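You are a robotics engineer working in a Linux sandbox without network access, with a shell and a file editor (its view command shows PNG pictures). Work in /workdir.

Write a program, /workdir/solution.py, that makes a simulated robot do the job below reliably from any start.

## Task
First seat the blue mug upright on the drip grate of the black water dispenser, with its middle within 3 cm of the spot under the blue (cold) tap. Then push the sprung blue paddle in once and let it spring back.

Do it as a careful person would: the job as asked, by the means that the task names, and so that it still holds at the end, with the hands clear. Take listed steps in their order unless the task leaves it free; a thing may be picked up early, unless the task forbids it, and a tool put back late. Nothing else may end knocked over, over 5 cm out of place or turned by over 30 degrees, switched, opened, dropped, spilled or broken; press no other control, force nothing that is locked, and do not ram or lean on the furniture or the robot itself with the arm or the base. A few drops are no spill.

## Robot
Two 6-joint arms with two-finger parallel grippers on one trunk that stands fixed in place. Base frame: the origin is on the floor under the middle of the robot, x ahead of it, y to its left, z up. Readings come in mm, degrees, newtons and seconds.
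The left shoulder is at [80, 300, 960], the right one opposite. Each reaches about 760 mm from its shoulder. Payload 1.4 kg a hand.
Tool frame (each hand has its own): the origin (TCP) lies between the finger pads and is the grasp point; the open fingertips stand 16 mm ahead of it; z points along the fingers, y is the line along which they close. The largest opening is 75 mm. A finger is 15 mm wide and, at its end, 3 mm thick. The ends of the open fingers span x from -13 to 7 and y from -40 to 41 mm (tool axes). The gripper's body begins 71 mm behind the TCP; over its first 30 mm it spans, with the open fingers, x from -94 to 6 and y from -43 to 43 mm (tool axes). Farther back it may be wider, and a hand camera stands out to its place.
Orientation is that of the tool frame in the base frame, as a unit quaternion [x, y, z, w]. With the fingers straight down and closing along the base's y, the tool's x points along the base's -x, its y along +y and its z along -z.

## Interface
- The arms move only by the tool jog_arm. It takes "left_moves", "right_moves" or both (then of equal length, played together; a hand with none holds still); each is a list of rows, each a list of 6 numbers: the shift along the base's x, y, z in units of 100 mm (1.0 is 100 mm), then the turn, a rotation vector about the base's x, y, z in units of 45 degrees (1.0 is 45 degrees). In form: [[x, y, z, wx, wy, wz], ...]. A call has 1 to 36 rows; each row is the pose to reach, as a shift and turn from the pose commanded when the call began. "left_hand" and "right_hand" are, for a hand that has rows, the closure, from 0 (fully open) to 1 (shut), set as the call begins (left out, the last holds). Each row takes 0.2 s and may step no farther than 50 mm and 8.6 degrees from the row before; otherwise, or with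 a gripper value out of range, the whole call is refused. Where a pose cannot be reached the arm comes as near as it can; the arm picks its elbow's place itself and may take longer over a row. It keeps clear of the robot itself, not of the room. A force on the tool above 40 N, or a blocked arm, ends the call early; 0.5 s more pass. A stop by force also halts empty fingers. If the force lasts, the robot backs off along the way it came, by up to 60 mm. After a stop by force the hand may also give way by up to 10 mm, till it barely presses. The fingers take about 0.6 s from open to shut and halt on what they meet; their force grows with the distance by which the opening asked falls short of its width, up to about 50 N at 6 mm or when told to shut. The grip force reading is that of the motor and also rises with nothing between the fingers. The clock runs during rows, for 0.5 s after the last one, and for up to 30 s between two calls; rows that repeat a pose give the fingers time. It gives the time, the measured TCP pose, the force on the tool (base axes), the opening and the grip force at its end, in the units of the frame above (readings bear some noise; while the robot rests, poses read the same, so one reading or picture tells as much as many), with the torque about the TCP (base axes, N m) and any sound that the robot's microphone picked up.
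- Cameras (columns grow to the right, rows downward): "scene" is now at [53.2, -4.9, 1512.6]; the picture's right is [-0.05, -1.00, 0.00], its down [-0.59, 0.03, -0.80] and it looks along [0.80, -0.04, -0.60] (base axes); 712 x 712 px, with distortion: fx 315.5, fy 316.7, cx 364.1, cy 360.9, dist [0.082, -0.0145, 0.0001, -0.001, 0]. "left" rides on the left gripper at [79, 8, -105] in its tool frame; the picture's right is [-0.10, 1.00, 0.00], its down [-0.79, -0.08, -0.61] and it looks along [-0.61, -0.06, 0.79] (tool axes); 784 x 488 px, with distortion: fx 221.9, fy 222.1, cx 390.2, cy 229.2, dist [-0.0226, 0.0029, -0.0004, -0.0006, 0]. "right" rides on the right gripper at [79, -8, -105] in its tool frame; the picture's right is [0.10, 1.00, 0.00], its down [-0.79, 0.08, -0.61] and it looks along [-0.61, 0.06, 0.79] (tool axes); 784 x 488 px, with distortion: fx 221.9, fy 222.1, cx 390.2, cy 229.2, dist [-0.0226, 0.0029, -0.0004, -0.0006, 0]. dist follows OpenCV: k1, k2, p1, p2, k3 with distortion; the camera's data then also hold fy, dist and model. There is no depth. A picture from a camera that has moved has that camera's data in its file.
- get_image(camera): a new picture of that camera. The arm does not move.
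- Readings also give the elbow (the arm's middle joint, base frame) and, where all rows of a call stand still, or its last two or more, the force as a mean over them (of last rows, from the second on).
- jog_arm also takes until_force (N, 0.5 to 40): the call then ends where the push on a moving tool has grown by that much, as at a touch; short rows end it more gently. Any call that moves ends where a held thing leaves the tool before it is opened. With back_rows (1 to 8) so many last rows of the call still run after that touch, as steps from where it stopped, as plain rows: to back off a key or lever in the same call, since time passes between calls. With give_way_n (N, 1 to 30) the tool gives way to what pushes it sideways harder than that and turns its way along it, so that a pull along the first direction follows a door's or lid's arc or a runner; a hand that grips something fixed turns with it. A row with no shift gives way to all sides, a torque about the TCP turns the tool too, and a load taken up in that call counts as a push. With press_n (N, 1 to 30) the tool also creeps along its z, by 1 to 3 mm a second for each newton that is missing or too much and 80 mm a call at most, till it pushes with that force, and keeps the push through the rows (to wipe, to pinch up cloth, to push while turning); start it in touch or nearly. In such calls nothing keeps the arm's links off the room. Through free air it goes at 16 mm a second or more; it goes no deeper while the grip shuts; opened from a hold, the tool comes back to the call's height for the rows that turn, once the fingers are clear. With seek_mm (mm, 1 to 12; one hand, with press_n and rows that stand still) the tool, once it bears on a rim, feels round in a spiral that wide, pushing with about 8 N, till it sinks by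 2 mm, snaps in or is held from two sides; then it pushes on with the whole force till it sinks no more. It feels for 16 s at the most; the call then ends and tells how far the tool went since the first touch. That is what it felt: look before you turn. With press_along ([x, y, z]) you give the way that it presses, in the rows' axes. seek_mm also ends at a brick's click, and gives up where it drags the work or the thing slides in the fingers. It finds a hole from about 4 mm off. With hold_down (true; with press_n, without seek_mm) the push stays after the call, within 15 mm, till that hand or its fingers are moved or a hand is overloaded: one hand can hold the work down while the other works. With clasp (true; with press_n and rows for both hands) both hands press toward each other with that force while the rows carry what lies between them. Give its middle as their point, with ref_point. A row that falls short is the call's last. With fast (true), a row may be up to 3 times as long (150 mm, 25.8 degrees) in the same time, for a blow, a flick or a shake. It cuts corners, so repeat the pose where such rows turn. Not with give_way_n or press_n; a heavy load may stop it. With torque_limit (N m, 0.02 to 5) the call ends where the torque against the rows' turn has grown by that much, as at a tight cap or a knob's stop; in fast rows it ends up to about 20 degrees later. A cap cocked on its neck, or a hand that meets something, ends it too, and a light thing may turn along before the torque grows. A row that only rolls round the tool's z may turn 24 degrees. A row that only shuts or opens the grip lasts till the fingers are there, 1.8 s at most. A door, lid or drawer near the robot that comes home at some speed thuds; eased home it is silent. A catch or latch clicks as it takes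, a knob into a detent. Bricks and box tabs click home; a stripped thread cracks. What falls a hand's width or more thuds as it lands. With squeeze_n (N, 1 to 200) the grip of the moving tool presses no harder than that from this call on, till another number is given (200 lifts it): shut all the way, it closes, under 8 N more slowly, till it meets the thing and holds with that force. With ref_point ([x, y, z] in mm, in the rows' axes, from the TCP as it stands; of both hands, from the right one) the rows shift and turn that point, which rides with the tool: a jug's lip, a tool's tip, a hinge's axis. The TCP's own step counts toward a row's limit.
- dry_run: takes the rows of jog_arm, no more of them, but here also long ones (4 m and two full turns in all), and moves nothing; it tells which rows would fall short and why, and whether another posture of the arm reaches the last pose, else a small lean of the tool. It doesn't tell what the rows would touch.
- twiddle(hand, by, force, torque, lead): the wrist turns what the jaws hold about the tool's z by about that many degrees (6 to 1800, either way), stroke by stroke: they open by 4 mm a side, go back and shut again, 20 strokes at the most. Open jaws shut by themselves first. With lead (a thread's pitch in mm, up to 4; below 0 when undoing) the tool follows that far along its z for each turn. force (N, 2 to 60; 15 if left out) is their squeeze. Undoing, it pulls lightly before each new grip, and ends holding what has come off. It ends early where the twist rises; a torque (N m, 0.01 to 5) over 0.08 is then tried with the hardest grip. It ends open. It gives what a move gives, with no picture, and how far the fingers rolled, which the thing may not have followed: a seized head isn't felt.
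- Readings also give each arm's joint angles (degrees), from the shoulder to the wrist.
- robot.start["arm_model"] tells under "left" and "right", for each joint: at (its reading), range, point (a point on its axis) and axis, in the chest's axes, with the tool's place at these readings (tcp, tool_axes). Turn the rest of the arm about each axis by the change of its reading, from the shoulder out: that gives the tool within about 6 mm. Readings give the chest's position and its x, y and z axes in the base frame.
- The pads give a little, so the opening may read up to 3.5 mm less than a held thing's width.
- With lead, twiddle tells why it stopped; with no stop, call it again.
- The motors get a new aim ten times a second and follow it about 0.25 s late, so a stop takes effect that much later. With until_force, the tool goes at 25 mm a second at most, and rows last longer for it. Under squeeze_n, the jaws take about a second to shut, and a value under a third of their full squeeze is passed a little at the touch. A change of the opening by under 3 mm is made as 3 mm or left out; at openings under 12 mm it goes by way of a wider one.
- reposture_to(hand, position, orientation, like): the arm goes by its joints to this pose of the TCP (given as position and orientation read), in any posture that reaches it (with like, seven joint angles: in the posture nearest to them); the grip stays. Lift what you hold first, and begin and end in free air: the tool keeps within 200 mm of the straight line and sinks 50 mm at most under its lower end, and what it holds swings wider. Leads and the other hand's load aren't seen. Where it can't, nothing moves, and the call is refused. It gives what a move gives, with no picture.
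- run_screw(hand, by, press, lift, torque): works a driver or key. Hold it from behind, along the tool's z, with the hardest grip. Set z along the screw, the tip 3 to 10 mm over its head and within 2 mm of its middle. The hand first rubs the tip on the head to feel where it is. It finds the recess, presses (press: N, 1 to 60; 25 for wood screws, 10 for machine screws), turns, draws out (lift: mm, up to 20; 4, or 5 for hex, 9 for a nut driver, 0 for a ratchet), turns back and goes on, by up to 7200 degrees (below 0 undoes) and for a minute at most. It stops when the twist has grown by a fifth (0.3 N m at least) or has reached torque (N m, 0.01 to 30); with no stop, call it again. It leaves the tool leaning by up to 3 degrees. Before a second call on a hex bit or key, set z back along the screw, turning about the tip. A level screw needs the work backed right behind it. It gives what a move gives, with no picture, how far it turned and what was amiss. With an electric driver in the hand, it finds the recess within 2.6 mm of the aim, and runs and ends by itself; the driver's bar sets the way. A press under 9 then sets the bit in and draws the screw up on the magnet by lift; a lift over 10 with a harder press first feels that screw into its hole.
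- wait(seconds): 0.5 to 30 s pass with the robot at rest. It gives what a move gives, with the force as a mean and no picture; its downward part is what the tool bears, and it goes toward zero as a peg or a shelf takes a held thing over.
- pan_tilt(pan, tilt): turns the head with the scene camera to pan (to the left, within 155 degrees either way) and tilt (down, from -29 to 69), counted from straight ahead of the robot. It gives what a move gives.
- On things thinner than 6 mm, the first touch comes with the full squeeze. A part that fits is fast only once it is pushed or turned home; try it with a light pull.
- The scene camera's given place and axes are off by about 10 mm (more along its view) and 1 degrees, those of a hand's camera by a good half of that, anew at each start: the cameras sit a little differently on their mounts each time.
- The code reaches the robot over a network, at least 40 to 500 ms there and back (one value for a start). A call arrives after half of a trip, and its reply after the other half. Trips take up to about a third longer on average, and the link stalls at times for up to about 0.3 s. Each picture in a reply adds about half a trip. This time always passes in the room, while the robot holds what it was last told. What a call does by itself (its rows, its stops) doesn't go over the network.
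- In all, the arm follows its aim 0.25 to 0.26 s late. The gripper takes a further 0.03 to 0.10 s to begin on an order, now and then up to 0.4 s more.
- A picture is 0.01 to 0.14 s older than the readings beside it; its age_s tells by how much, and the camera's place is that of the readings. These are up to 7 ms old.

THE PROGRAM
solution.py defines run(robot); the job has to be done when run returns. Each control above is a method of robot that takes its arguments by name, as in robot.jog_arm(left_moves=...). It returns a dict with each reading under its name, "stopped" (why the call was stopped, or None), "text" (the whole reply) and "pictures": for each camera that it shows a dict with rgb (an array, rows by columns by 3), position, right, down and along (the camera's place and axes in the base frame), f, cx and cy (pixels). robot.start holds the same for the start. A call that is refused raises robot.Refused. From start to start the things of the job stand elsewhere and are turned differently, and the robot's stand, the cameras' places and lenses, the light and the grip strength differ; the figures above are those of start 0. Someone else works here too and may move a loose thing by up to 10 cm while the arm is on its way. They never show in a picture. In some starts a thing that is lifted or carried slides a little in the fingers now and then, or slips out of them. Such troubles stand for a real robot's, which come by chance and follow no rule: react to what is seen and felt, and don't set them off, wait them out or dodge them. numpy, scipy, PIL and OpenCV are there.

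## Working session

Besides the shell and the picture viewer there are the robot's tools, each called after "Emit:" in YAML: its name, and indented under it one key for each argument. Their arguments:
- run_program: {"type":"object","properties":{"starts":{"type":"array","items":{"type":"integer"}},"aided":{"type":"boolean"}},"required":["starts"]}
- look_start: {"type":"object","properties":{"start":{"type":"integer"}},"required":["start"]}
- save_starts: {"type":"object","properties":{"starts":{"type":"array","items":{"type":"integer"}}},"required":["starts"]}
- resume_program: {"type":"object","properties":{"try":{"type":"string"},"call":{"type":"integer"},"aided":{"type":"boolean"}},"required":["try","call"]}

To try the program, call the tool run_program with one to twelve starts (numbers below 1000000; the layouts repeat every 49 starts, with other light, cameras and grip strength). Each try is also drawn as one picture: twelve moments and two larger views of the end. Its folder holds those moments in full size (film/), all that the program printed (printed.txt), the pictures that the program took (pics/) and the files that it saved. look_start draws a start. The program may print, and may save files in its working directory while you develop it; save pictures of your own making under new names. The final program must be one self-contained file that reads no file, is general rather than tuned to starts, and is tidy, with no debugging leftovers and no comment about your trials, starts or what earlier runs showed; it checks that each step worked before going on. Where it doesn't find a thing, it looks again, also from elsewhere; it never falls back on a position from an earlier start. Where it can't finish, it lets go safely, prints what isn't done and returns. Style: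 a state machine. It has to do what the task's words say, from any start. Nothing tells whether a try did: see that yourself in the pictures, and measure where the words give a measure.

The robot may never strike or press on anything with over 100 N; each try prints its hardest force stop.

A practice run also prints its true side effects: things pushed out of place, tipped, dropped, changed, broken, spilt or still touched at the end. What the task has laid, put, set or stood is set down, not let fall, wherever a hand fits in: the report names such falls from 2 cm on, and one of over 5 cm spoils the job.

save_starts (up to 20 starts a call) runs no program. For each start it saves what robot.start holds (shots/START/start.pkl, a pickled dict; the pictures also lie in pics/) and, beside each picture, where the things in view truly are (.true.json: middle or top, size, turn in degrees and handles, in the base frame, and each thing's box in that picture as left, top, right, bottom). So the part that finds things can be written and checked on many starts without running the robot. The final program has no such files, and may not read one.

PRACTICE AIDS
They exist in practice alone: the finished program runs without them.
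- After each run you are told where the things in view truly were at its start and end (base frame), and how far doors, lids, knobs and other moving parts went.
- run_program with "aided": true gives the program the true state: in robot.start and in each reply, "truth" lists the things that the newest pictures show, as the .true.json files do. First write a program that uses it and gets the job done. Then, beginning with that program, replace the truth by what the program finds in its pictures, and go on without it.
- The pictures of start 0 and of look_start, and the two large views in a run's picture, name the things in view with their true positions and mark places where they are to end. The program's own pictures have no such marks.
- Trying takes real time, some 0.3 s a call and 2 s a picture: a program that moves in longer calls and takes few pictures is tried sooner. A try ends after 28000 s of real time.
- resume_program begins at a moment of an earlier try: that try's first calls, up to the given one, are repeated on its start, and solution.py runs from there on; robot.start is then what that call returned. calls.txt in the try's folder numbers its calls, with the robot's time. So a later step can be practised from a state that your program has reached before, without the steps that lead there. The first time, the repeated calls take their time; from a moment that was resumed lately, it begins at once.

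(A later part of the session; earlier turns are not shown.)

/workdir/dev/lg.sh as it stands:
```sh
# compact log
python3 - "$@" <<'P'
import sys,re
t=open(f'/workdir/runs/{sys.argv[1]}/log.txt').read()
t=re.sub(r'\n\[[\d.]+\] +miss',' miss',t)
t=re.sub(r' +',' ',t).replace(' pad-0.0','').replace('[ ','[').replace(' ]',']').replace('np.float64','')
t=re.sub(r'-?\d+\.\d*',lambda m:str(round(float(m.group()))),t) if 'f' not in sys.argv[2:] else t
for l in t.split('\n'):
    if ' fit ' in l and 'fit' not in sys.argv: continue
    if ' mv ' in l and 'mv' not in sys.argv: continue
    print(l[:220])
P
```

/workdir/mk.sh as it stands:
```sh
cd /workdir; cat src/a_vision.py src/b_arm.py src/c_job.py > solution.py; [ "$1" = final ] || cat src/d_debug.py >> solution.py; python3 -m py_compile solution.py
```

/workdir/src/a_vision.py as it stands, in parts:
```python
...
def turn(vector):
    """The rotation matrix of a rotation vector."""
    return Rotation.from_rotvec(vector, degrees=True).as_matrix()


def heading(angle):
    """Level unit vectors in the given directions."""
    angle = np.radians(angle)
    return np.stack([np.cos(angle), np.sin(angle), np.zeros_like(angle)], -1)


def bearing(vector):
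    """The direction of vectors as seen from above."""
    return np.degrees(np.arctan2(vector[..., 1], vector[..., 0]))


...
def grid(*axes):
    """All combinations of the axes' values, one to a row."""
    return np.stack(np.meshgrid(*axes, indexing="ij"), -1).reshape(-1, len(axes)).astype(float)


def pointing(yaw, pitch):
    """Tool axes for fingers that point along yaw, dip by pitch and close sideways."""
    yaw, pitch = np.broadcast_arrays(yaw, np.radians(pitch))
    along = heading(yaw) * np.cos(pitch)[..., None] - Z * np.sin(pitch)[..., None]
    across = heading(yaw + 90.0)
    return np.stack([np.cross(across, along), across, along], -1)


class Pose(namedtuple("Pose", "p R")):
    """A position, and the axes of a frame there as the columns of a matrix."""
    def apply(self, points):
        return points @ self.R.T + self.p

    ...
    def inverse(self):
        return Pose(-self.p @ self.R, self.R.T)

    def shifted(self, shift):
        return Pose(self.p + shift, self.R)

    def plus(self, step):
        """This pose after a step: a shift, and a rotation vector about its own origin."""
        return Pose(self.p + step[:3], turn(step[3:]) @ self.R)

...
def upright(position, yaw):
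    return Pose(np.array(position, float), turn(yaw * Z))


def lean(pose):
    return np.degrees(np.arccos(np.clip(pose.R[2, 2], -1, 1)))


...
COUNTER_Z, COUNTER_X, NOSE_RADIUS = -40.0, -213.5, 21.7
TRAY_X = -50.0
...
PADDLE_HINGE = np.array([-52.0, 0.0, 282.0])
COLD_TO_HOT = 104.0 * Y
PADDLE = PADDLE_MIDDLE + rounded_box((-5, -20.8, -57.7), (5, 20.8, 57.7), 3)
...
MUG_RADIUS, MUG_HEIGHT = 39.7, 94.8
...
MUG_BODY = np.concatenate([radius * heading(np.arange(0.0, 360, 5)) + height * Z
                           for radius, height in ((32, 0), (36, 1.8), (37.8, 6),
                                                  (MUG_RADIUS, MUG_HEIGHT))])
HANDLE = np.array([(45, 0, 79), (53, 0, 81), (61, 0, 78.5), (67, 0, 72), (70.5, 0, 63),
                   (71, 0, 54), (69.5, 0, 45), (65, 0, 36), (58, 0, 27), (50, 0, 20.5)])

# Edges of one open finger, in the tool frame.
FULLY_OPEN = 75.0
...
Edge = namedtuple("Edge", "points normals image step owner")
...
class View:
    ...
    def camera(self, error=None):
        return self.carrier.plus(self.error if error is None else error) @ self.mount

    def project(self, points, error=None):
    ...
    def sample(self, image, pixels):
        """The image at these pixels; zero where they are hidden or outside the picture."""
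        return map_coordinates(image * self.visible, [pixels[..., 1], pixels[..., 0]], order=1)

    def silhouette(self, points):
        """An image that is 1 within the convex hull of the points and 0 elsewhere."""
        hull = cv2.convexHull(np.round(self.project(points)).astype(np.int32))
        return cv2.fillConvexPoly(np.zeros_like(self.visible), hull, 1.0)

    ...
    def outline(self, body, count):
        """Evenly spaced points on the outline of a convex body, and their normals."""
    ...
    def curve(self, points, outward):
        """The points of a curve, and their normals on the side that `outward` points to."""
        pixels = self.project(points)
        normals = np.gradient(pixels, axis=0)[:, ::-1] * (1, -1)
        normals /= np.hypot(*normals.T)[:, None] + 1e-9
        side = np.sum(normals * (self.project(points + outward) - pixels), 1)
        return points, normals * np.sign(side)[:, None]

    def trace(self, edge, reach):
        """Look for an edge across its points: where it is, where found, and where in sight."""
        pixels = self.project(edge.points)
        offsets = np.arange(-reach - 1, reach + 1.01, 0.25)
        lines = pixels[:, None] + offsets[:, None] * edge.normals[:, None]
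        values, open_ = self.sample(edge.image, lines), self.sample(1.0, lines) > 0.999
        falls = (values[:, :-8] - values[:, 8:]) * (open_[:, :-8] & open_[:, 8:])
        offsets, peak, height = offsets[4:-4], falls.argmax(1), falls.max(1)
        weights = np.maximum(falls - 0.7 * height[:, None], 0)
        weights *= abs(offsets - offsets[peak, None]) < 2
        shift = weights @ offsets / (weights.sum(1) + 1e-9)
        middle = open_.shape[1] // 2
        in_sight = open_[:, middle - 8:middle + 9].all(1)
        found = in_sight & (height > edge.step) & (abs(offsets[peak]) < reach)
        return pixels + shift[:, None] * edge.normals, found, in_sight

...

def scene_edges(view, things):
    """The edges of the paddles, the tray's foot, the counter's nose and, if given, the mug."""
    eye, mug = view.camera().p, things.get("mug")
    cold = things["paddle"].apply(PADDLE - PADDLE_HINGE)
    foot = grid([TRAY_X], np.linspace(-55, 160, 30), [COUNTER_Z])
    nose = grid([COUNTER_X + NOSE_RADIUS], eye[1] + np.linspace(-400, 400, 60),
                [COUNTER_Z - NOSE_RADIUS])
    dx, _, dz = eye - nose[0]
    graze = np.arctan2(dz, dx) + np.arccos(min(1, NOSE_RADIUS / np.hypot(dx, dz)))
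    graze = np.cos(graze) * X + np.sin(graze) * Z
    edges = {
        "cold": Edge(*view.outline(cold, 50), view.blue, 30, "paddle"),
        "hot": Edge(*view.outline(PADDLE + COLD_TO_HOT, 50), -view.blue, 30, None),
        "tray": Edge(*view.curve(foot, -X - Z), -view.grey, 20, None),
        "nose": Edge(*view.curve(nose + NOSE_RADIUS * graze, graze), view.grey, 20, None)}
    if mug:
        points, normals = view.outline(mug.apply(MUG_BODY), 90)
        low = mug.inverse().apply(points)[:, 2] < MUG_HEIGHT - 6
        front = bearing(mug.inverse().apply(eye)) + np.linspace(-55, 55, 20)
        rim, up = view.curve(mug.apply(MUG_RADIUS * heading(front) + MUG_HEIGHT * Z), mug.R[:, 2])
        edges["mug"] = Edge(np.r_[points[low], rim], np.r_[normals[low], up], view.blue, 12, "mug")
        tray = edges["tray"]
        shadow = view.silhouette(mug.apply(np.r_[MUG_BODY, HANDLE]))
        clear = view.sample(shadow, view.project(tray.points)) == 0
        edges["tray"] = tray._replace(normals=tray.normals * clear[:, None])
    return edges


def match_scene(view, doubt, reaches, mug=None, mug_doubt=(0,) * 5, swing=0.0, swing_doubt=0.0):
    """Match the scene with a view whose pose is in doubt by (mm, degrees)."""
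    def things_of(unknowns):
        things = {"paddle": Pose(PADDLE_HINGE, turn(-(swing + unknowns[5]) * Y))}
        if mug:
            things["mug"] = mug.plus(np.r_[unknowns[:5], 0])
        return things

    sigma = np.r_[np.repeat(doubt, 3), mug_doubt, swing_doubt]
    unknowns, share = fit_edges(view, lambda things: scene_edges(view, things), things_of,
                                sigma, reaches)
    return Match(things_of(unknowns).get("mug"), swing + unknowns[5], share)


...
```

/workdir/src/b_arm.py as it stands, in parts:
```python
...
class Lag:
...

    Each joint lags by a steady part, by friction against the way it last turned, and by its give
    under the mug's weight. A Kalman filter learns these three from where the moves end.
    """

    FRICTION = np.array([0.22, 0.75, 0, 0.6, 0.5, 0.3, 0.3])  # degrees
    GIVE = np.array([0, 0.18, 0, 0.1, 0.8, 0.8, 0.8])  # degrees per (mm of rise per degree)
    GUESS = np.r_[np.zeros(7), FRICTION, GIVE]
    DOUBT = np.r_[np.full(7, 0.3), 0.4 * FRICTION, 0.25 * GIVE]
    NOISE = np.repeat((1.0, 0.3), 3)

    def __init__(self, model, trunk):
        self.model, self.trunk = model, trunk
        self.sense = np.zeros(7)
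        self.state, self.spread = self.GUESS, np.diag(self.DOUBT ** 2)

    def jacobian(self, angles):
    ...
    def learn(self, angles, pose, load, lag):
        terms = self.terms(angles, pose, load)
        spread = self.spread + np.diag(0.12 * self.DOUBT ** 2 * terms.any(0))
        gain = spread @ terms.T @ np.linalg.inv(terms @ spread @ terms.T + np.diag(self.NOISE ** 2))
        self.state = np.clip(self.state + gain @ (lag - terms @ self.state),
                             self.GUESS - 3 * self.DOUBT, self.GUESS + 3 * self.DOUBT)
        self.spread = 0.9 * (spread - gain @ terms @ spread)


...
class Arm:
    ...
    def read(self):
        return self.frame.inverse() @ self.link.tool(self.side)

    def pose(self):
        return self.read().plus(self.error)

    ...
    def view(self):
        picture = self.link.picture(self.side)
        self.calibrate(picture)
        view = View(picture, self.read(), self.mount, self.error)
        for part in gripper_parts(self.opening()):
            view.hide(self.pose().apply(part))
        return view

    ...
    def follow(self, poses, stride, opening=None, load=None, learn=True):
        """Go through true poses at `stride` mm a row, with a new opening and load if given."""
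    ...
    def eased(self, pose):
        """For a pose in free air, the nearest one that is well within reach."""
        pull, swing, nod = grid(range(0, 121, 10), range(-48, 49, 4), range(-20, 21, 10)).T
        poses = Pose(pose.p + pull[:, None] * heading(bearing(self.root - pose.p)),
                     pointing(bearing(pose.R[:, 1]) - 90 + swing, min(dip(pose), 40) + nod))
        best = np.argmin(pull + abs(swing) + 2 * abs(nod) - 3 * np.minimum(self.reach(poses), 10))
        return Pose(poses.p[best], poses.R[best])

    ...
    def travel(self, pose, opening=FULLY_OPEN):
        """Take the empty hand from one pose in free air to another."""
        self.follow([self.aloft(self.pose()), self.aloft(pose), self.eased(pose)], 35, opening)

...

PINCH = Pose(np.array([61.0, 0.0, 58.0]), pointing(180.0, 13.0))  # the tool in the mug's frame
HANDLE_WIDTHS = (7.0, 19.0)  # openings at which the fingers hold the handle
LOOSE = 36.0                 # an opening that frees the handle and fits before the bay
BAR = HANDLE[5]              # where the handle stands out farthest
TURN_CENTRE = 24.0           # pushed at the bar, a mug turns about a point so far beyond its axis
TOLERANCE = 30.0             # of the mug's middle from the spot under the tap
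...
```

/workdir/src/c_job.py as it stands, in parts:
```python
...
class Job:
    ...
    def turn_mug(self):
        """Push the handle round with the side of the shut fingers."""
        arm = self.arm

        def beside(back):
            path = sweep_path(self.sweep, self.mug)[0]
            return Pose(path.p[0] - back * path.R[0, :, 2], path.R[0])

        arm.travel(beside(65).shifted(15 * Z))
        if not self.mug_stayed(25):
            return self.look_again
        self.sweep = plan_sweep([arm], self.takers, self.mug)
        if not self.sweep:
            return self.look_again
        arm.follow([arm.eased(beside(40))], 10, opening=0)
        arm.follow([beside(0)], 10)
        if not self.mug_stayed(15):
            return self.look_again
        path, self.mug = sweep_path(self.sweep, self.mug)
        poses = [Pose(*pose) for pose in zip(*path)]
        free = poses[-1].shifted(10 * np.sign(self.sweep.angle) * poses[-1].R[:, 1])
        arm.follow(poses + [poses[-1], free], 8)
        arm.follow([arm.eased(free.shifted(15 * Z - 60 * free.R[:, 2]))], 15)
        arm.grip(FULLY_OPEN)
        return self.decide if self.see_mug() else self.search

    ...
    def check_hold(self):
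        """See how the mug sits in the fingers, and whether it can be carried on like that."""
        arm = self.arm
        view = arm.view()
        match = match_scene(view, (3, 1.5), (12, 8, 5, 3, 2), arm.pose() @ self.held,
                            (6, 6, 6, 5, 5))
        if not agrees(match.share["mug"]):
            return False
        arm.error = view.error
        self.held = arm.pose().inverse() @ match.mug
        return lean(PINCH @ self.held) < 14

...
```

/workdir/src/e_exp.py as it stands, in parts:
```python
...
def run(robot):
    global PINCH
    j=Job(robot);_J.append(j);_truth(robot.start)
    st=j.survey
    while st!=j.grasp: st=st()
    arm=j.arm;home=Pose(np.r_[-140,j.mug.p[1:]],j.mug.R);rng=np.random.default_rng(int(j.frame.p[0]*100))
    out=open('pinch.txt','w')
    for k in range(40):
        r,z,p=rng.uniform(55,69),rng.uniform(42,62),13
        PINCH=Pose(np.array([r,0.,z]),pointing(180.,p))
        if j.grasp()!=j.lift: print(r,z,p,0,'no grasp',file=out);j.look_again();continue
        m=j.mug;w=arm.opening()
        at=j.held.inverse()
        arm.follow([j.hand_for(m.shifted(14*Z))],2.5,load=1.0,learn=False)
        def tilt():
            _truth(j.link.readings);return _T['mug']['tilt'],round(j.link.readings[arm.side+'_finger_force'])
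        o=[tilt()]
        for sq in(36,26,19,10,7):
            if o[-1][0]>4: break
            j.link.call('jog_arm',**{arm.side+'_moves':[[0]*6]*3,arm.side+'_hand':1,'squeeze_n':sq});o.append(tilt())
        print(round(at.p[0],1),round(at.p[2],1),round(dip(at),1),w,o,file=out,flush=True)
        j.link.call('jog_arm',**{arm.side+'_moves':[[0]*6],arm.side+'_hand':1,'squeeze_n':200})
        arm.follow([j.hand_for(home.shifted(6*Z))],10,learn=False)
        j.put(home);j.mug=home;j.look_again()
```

```bash
cd /workdir; cat > dev/t6.py <<'E'
import glob,sys,numpy as np,cv2
im=np.full((1150,1000,3),255,np.uint8)
P=lambda r,z:(int((r-50)*42),int((64-z)*42))
for r in range(52,72,2): cv2.line(im,P(r,30),P(r,70),(220,)*3);cv2.putText(im,str(r),P(r,63.5),0,.5,(0,0,0))
for z in range(38,64,2): cv2.line(im,P(40,z),P(80,z),(220,)*3);cv2.putText(im,str(z),P(50,z),0,.5,(0,0,0))
for k,f in enumerate(sorted(glob.glob(f'/workdir/runs/{sys.argv[1]}*/pinch.txt'))):
    for l in open(f):
        a=l.split(None,4);r,z=float(a[0]),float(a[1])
        if 'no' in l: cv2.putText(im,'X',P(r,z),0,.7,(0,0,0),2);continue
        o=eval(a[4]);n=sum(t<=4 for t,_ in o)
        col=[(0,0,0),(0,0,255),(0,130,255),(0,220,220),(0,200,0),(255,150,0),(255,0,0)][n]
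        cv2.circle(im,P(r,z),11,col,-1);cv2.putText(im,f'{a[3]}'+'abcd'[k],(P(r,z)[0]+11,P(r,z)[1]+4),0,.4,(0,0,0))
    print(f,o)
cv2.imwrite('/workdir/dev/o.png',im)
E
python3 dev/t6.py 015;  sh dev/lg.sh 015_start40 mv | head -34| sed 's/ F \[[^]]*\]//'
```

```text
/workdir/runs/015_start13/pinch.txt [(2, 52), (2, 32), (1, 27), (2, 21), (2, 11), (1, 6)]
/workdir/runs/015_start16/pinch.txt [(0, 55), (0, 34), (0, 28), (0, 17), (1, 11), (1, 11)]
/workdir/runs/015_start40/pinch.txt [(1, 50), (3, 31), (9, 24)]
/workdir/runs/015_start47/pinch.txt [(1, 56), (1, 34), (1, 29), (1, 18), (10, 11)]
[0] STATE survey None | true [-152 62] z-40 a-90 tilt0
[4] mv l 14 [-357 472 112] y31 p40 reach78 clr180 cmd [3 1 5] w 75 miss [0 -3 3 0 0 0]
[7] mv r 14 [-349 -422 112] y-30 p41 reach76 clr176 cmd [1 -3 5] w 75 miss [-2 1 2 0 0 0]
[7] STATE search right | true [-152 62] z-40 a-90 tilt0
[7] STATE decide right | true [-152 62] z-40 a-90 tilt0
[12] mv r 13 [-255 -66 116] y30 p22 reach150 clr141 cmd [3 6 5] w 75 miss [1 3 -1 0 0 0]
[12] locate right [4 -3 -3 -1 -2 0] True
[12] STATE turn_mug right ((-89), 0, (35, 20), 30) | true [-152 62] z-40 a-90 tilt0
[14] mv r 7 [-164 -66 61] y54 p30 reach95 clr62 cmd [1 1 -7] w 75 miss [1 2 0 0 0 0]
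[14] see True [-122 123 -40] a-86 lean0 e [4 -1 -4 -1 -2 0] | true [-123 123] z-40 a-85 tilt0
[14] STATE look_again right | true [-123 123] z-40 a-85 tilt0
[16] mv r 4 [-199 -112 60] y54 p30 reach84 clr83 cmd [-4 -2 2] w 75 miss [0 -1 0 0 0 0]
[17] mv r 2 [-217 -134 97] y54 p25 reach73 clr80 cmd [-3 -3 0] w 75 miss [1 -2 -2 0 0 0]
[17] see True [-113 140 -40] a-84 lean0 e [4 -2 -4 -1 -2 0] | true [-114 141] z-40 a-83 tilt0
[17] STATE decide right | true [-114 141] z-40 a-83 tilt0
[17] STATE turn_mug right ((-81), 0, (35, 20), 30) | true [-114 141] z-40 a-83 tilt0
[21] mv r 9 [-113 12 65] y61 p30 reach65 clr-2 cmd [6 1 -3] w 75 miss [1 1 -4 0 0 0]
[21] see True [-114 137 -40] a-84 lean0 e [4 -4 -4 -1 -2 0] | true [-114 141] z-40 a-83 tilt0 pad1
[23] mv r 4 [-100 30 29] y61 p30 reach66 clr27 cmd [0 2 -7] w 0 miss [-1 0 4 0 0 0]
[24] mv r 4 [-87 58 12] y61 p30 reach50 clr18 cmd [2 4 -4] w 0 miss [2 2 1 0 0 0]
[24] see True [-110 144 -40] a-84 lean0 e [10 -3 -6 0 -2 0] | true [-114 141] z-40 a-83 tilt0
[31] mv r 30 [-192 136 7] y-5 p30 reach31 clr35 cmd [2 -1 11] w 0 miss [0 0 6 1 0 0]
[33] mv r 5 [-244 142 65] y-4 p30 reach21 clr95 cmd [-2 -1 9] w 0 miss [0 -2 -7 -1 0 0]
[34] mv r 3 [-244 142 67] y-4 p30 reach22 clr97 cmd [-2 -1 7] w 75 
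[34] see True [-122 176 -40] a-163 lean0 e [7 -2 -8 -2 -1 0] | true [-121 176] z-40 a-163 tilt0
[34] STATE decide right | true [-121 176] z-40 a-163 tilt0
[34] STATE grasp right | true [-121 176] z-40 a-163 tilt0
[37] mv r 4 [-241 139 36] y17 p19 reach76 clr66 cmd [0 -2 5] w 75 miss [-2 -1 -2 0 0 0]
[37] see True [-120 176 -40] a-163 lean0 e [5 -1 -8 -2 -1 0] | true [-121 176] z-40 a-163 tilt0
[39] mv r 7 [-194 154 3] y17 p13 reach80 clr34 cmd [4 0 -5] w 75 miss [2 0 1 0 0 0]
[39] see True [-118 174 -40] a-164 lean0 e [4 -4 -6 -2 1 0] | true [-121 176] z-40 a-163 tilt0
[40] mv r 2 [-183 156 4] y16 p13 reach79 clr34 cmd [5 -1 -1] w 75 miss [1 0 0 0 0 0]
[40] see True [-116 162 -40] a-164 lean0 e [8 -15 -7 -2 5 0] | true [-121 176] z-40 a-163 tilt0
[41] mv r 1 [-180 142 6] y16 p13 reach79 clr36 cmd [-2 1 -7] w 75 miss [-1 1 -1 0 0 0]Traceback (most recent call last):
  File "<stdin>", line 9, in <module>
BrokenPipeError: [Errno 32] Broken pipe
```

View /workdir/dev/o.png

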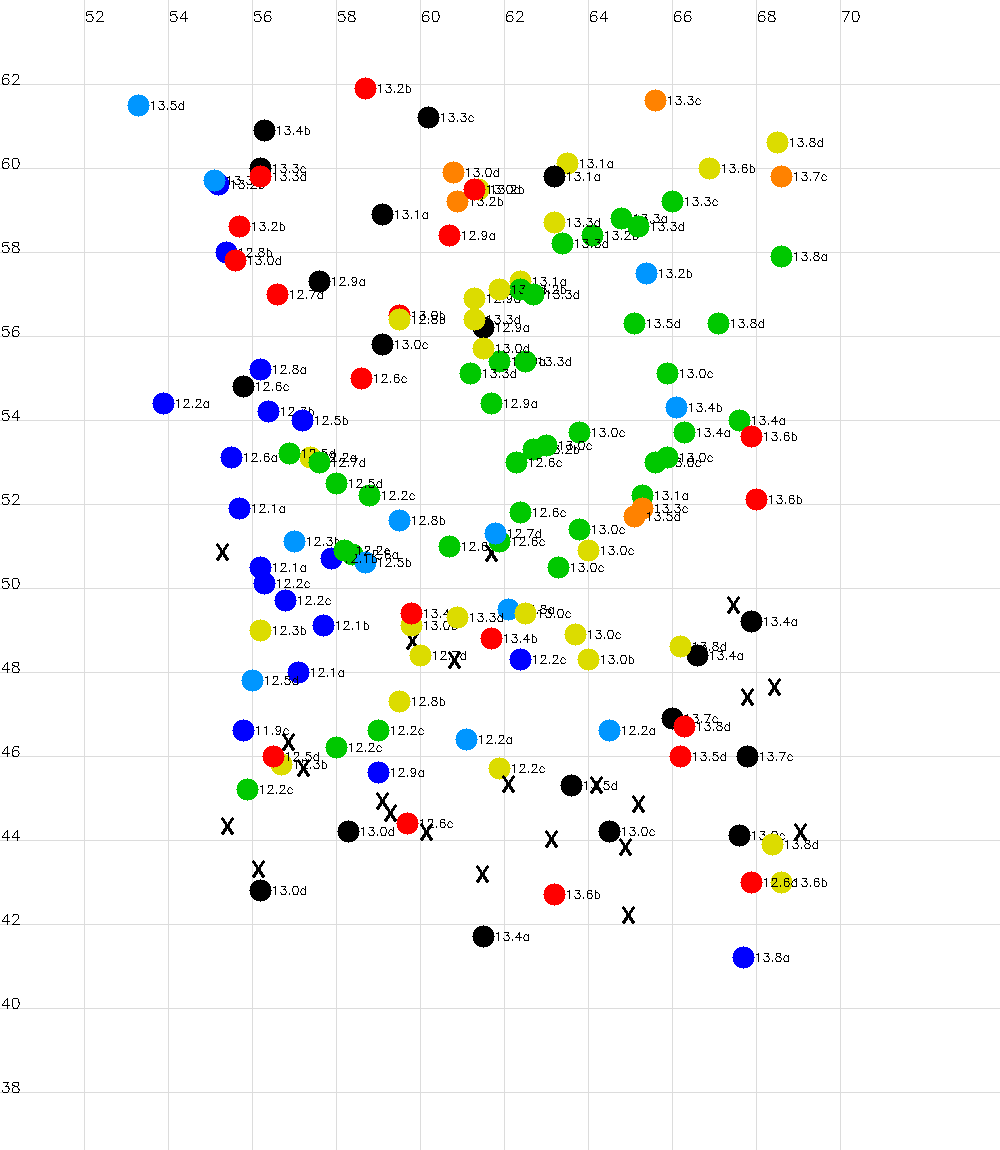

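```bash
cd /workdir; python3 - <<'E'
p='src/a_vision.py';s=open(p).read()
s=s.replace("in_sight = open_[:, middle - 8:middle + 9].all(1)","in_sight = open_[:, middle - 8:middle + 9].all(1) & edge.normals.any(1)")
a=s.index('def scene_edges(');b=s.index('    sigma = np.r_[np.repeat(doubt')
s=s[:a]+'''def scene_edges(view, things):
    """The edges of the paddles, the tray's foot, the counter's nose and, if given, the mug."""
    eye, mug = view.camera().p, things.get("mug")
    cold = things["paddle"].apply(PADDLE - PADDLE_HINGE)
    foot = grid([TRAY_X], np.linspace(-55, 160, 30), [COUNTER_Z])
    edges = {"cold": Edge(*view.outline(cold, 50), view.blue, 30, "paddle"),
             "hot": Edge(*view.outline(PADDLE + COLD_TO_HOT, 50), -view.blue, 30, None),
             "tray": Edge(*view.curve(foot, -X - Z), -view.grey, 20, None)}

    def keep(is_clear):
        for name, edge in edges.items():
            edges[name] = edge._replace(normals=edge.normals * is_clear(edge.points)[:, None])

    if mug:
        shadow = cv2.dilate(view.silhouette(mug.apply(np.r_[MUG_BODY, HANDLE])), np.ones((5, 5)))
        keep(lambda points: view.sample(shadow, view.project(points)) == 0)
        side, normals = view.outline(mug.apply(MUG_BODY), 90)
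        low = mug.inverse().apply(side)[:, 2] < MUG_HEIGHT - 6
        front = bearing(mug.inverse().apply(eye)) + np.linspace(-55, 55, 20)
        rim, up = view.curve(mug.apply(MUG_RADIUS * heading(front) + MUG_HEIGHT * Z), mug.R[:, 2])
        edges["mug"] = Edge(np.r_[side[low], rim], np.r_[normals[low], up], view.blue, 12, "mug")

    # The lines of sight graze the round nose above and below.
    axis = grid([COUNTER_X + NOSE_RADIUS], eye[1] + np.linspace(-400, 400, 60),
                [COUNTER_Z - NOSE_RADIUS])
    dx, _, dz = eye - axis[0]
    spread = np.arccos(min(1, NOSE_RADIUS / np.hypot(dx, dz)))
    above, below = (np.cos(angle) * X + np.sin(angle) * Z
                    for angle in np.arctan2(dz, dx) + np.array([-spread, spread]))
    if eye[2] < COUNTER_Z:
        keep(lambda points: (points - axis[0]) @ above > NOSE_RADIUS + 3)
    edges["nose"] = Edge(*view.curve(axis + NOSE_RADIUS * below, below), view.grey, 20, None)
    return edges


def match_scene(view, doubt, reaches, mug=None, mug_doubt=(0,) * 5, swing=0.0, swing_doubt=0.0):
    """Match the scene with a view whose pose is in doubt by (mm, degrees).

    The mug may be shifted, and tilted about its handle; the cold paddle may be swung in.
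    """
    def things_of(unknowns):
        things = {"paddle": Pose(PADDLE_HINGE, turn(-(swing + unknowns[5]) * Y))}
        if mug:
            handle = upright(BAR, 0)
            things["mug"] = (mug @ handle).plus(np.r_[unknowns[:5], 0]) @ handle.inverse()
        return things

'''+s[b:]
s=s.replace('''(58, 0, 27), (50, 0, 20.5)])
''','''(58, 0, 27), (50, 0, 20.5)])
BAR = HANDLE[5]  # where the handle stands out farthest
''')
open(p,'w').write(s)
p='src/b_arm.py';s=open(p).read()
s=s.replace("BAR = HANDLE[5]              # where the handle stands out farthest\n","")
s=s.replace("np.array([61.0, 0.0, 58.0]), pointing(180.0, 13.0)","np.array([54.0, 0.0, 51.0]), pointing(180.0, 17.0)")
s=s.replace("0.4 * FRICTION, 0.25 * GIVE]","0.45 * FRICTION, 0.25 * GIVE]").replace("self.GUESS - 3 * self.DOUBT, self.GUESS + 3 * self.DOUBT","self.GUESS - 2 * self.DOUBT, self.GUESS + 4 * self.DOUBT")
open(p,'w').write(s)
p='src/c_job.py';s=open(p).read()
s=s.replace("arm.travel(beside(65).shifted(15 * Z))","arm.travel(beside(55), opening=0)").replace("arm.follow([arm.eased(beside(40))], 10, opening=0)\n        arm.follow([beside(0)], 10)","arm.follow([arm.eased(beside(40)), beside(0)], 10)")
s=s.replace('''(12, 8, 5, 3, 2), arm.pose() @ self.held,
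                            (6, 6, 6, 5, 5))''','''(16, 12, 8, 5, 3, 2), arm.pose() @ self.held,
                            (4, 4, 4, 8, 8))''').replace("return lean(PINCH @ self.held) < 14","return lean(PINCH @ self.held) < 9")
open(p,'w').write(s)
E
sed -i 's/rng.uniform(55,69),rng.uniform(42,62),13/rng.uniform(48,61),rng.uniform(43,59),17/; s/range(40)/range(30)/' src/e_exp.py; sed -i 's/(r-50)/(r-46)/; s/range(52,72,2)/range(48,72,2)/;s/P(50,z)/P(46,z)/' dev/t6.py
sh mk.sh; cat src/e_exp.py >> solution.py
```

```text
(no output)
```

Emit:
run_program:
  starts: [17,5,24]
  aided: true

```text
start 17: the program ran to its end; ended at 777 s after 623 calls; force stops 0; side effects: none; picture: runs/016_start17/film.png
truly, at the start (base frame, mm): mug middle [515.0, 20.0, 966.0], turned -84.0 degrees; cold water drip grate top [667.0, 2.0, 959.0], turned -84.0 degrees; cold water paddle middle [613.0, -4.0, 1183.0], turned to -0.0 degrees (shut 0.0, open 9.0); cup lid middle [612.0, 332.0, 930.0], turned 104.0 degrees; cup lid middle [612.0, 332.0, 939.0], turned 28.0 degrees; cup lid middle [612.0, 332.0, 948.0], turned 140.0 degrees; cup lid middle [612.0, 332.0, 957.0], turned 87.0 degrees; cup lid middle [612.0, 332.0, 966.0], turned 173.0 degrees; cup lid middle [612.0, 332.0, 974.0], turned -153.0 degrees; cup lid middle [612.0, 332.0, 983.0], turned -53.0 degrees; cup lid middle [612.0, 332.0, 992.0], turned -153.0 degrees; cup lid middle [612.0, 332.0, 1001.0], turned -127.0 degrees; coffee drawer middle [698.0, -268.0, 754.0], slid to 0.0 (shut 0.0, open 360.0); cup lid middle [612.0, 332.0, 1010.0], turned 134.0 degrees; cup lid middle [612.0, 332.0, 1019.0], turned -124.0 degrees; cup lid middle [612.0, 332.0, 1028.0], turned 105.0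 degrees
truly, at the end (base frame, mm): mug middle [493.0, 89.0, 966.0], turned -177.0 degrees; cold water drip grate top [667.0, 2.0, 959.0], turned -84.0 degrees; cold water paddle middle [613.0, -4.0, 1183.0], turned to -0.0 degrees (shut 0.0, open 9.0); hot water paddle middle [602.0, 99.0, 1183.0], turned to -0.0 degrees (shut 0.0, open 9.0); cup lid middle [612.0, 332.0, 1064.0], turned -166.0 degrees; cup lid middle [612.0, 332.0, 1073.0], turned -19.0 degrees; cup lid middle [612.0, 332.0, 1055.0], turned -163.0 degrees; cup lid middle [612.0, 332.0, 1046.0], turned 64.0 degrees; cup lid middle [612.0, 332.0, 1037.0], turned 177.0 degrees; cup lid middle [612.0, 332.0, 1028.0], turned 105.0 degrees; cup lid middle [612.0, 332.0, 1019.0], turned -124.0 degrees; cup lid middle [612.0, 332.0, 1010.0], turned 134.0 degrees; cup lid middle [612.0, 332.0, 1001.0], turned -127.0 degrees; cup lid middle [612.0, 332.0, 992.0], turned -153.0 degrees; cup lid middle [612.0, 332.0, 983.0], turned -53.0 degrees; cup lid middle [612.0, 332.0, 974.0], turned -153.0 degrees
truly, parts that move: cold water paddle turns from 0 (shut) to 9 (open) degrees: -0 at the start, -0 to -0 on the way, -0 at the end; coffee drawer slides from 0 (shut) to 360 (open) mm: 0 at the start, 0 to 0 on the way, 0 at the end; hot water paddle turns from 0 (shut) to 9 (open) degrees: -0 at the start, -0 to -0 on the way, -0 at the end; hot water safety key slides from 0 (shut) to 3 (open) mm: -0 at the start, -0 to -0 on the way, -0 at the end; cup drawer slides from 0 (shut) to 360 (open) mm: 0 at the start, 0 to 0 on the way, 0 at the end

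start 5: the program ran to its end; ended at 729 s after 634 calls; force stops 0; side effects: none; picture: runs/016_start5/film.png
truly, at the start (base frame, mm): mug middle [492.0, 36.0, 964.0], turned -85.0 degrees; cold water drip grate top [667.0, 1.0, 956.0], turned -85.0 degrees; cold water paddle middle [613.0, -4.0, 1180.0], turned to -0.0 degrees (shut 0.0, open 9.0); cup lid middle [619.0, 332.0, 927.0], turned 103.0 degrees; cup lid middle [619.0, 332.0, 936.0], turned 27.0 degrees; cup lid middle [619.0, 332.0, 945.0], turned 139.0 degrees; cup lid middle [619.0, 332.0, 954.0], turned 86.0 degrees; cup lid middle [619.0, 332.0, 963.0], turned 172.0 degrees; coffee drawer middle [693.0, -268.0, 751.0], slid to 0.0 (shut 0.0, open 360.0); cup lid middle [619.0, 332.0, 972.0], turned -155.0 degrees; cup lid middle [619.0, 332.0, 981.0], turned -54.0 degrees; cup lid middle [619.0, 332.0, 989.0], turned -154.0 degrees; cup lid middle [619.0, 332.0, 998.0], turned -128.0 degrees; cup lid middle [619.0, 332.0, 1007.0], turned 133.0 degrees; cup lid middle [619.0, 332.0, 1016.0], turned -125.0 degrees; cup lid middle [619.0, 332.0, 1025.0], turned 104.0 degrees
truly, at the end (base frame, mm): mug middle [492.0, 133.0, 964.0], turned -178.0 degrees; cold water drip grate top [667.0, 1.0, 956.0], turned -85.0 degrees; cold water paddle middle [613.0, -4.0, 1180.0], turned to -0.0 degrees (shut 0.0, open 9.0); hot water paddle middle [604.0, 100.0, 1180.0], turned to -0.0 degrees (shut 0.0, open 9.0); cup lid middle [619.0, 332.0, 1052.0], turned -164.0 degrees; cup lid middle [619.0, 332.0, 1043.0], turned 63.0 degrees; cup lid middle [619.0, 332.0, 1061.0], turned -167.0 degrees; cup lid middle [619.0, 332.0, 1034.0], turned 176.0 degrees; cup lid middle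 [619.0, 332.0, 1070.0], turned -20.0 degrees; cup lid middle [619.0, 332.0, 1025.0], turned 104.0 degrees; cup lid middle [619.0, 332.0, 1016.0], turned -125.0 degrees; cup lid middle [619.0, 332.0, 1007.0], turned 133.0 degrees; cup lid middle [619.0, 332.0, 998.0], turned -128.0 degrees; cup lid middle [619.0, 332.0, 989.0], turned -154.0 degrees; cup lid middle [619.0, 332.0, 981.0], turned -54.0 degrees; cup lid middle [619.0, 332.0, 972.0], turned -155.0 degrees
truly, parts that move: cold water paddle turns from 0 (shut) to 9 (open) degrees: -0 at the start, -0 to -0 on the way, -0 at the end; coffee drawer slides from 0 (shut) to 360 (open) mm: 0 at the start, 0 to 0 on the way, 0 at the end; hot water paddle turns from 0 (shut) to 9 (open) degrees: -0 at the start, -0 to -0 on the way, -0 at the end; hot water safety key slides from 0 (shut) to 3 (open) mm: -0 at the start, -0 to -0 on the way, -0 at the end; cup drawer slides from 0 (shut) to 360 (open) mm: 0 at the start, 0 to 0 on the way, 0 at the end

start 24: the program crashed; ended at 8 s after 4 calls; force stops 0; side effects: none; picture: runs/016_start24/film.png
truly, at the start (base frame, mm): mug middle [577.0, -238.0, 980.0], turned -89.0 degrees; cold water drip grate top [674.0, -152.0, 973.0], turned -89.0 degrees; cold water paddle middle [620.0, -153.0, 1196.0], turned to -0.0 degrees (shut 0.0, open 9.0); cup lid middle [650.0, 182.0, 944.0], turned 99.0 degrees; cup lid middle [650.0, 182.0, 953.0], turned 23.0 degrees; cup lid middle [650.0, 182.0, 962.0], turned 135.0 degrees; cup lid middle [650.0, 182.0, 970.0], turned 82.0 degrees; cup lid middle [650.0, 182.0, 979.0], turned 168.0 degrees; cup lid middle [650.0, 182.0, 988.0], turned -159.0 degrees; cup lid middle [650.0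, 182.0, 997.0], turned -58.0 degrees; cup lid middle [650.0, 182.0, 1006.0], turned -158.0 degrees; cup lid middle [650.0, 182.0, 1015.0], turned -132.0 degrees; cup lid middle [650.0, 182.0, 1024.0], turned 129.0 degrees; cup lid middle [650.0, 182.0, 1033.0], turned -129.0 degrees; cup lid middle [650.0, 182.0, 1042.0], turned 100.0 degrees; cup lid middle [650.0, 182.0, 1051.0], turned 172.0 degrees
truly, at the end (base frame, mm): mug middle [577.0, -238.0, 980.0], turned -89.0 degrees; cold water drip grate top [674.0, -152.0, 973.0], turned -89.0 degrees; cold water paddle middle [620.0, -153.0, 1196.0], turned to -0.0 degrees (shut 0.0, open 9.0); tea sachet middle [603.0, 671.0, 974.0], turned -89.0 degrees; tea sachet middle [608.0, 672.0, 974.0], turned -89.0 degrees; tea sachet middle [612.0, 671.0, 974.0], turned -89.0 degrees; creamer cup middle [695.0, 449.0, 1004.0], turned 1.0 degrees; creamer cup middle [695.0, 412.0, 1008.0], turned 119.0 degrees; tea sachet middle [617.0, 672.0, 974.0], turned -89.0 degrees; creamer cup middle [700.0, 492.0, 1008.0], turned -20.0 degrees; creamer cup middle [709.0, 471.0, 1027.0], turned -68.0 degrees; carafe regular key middle [622.0, -381.0, 1365.0], slid to -0.0 (shut 0.0, open 3.0); coffee stop key middle [625.0, -491.0, 1373.0], slid to -0.0 (shut 0.0, open 3.0); creamer cup middle [725.0, 388.0, 1004.0], turned -13.0 degrees; cinnamon packet middle [729.0, 423.0, 1174.0], turned -8.0 degrees; creamer cup middle [727.0, 428.0, 994.0], turned -95.0 degrees
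truly, parts that move: cold water paddle turns from 0 (shut) to 9 (open) degrees: -0 at the start, -0 to -0 on the way, -0 at the end; coffee drawer slides from 0 (shut) to 360 (open) mm: 0 at the start, 0 to 0 on the way, 0 at the end; carafe regular key slides from 0 (shut) to 3 (open) mm: -0 at the start, -0 to -0 on the way, -0 at the end; coffee stop key slides from 0 (shut) to 3 (open) mm: -0 at the start, -0 to -0 on the way, -0 at the end
Traceback (most recent call last):
  File "solution.py", line 1294, in run
    while st!=j.grasp: st=st()
                          ~~^^
  File "solution.py", line 1249, in g
    r=f(s,*a,**k)
  File "solution.py", line 931, in decide
    raise GiveUp("the mug's handle is out of reach")
<run_path>.GiveUp: the mug's handle is out of reach
```

```bash
cd /workdir; python3 dev/t6.py 016
```

```text
/workdir/runs/016_start17/pinch.txt [(0, 57), (8, 35)]
/workdir/runs/016_start5/pinch.txt [(1, 55), (1, 34), (1, 27), (1, 22), (1, 12), (8, 6)]
```

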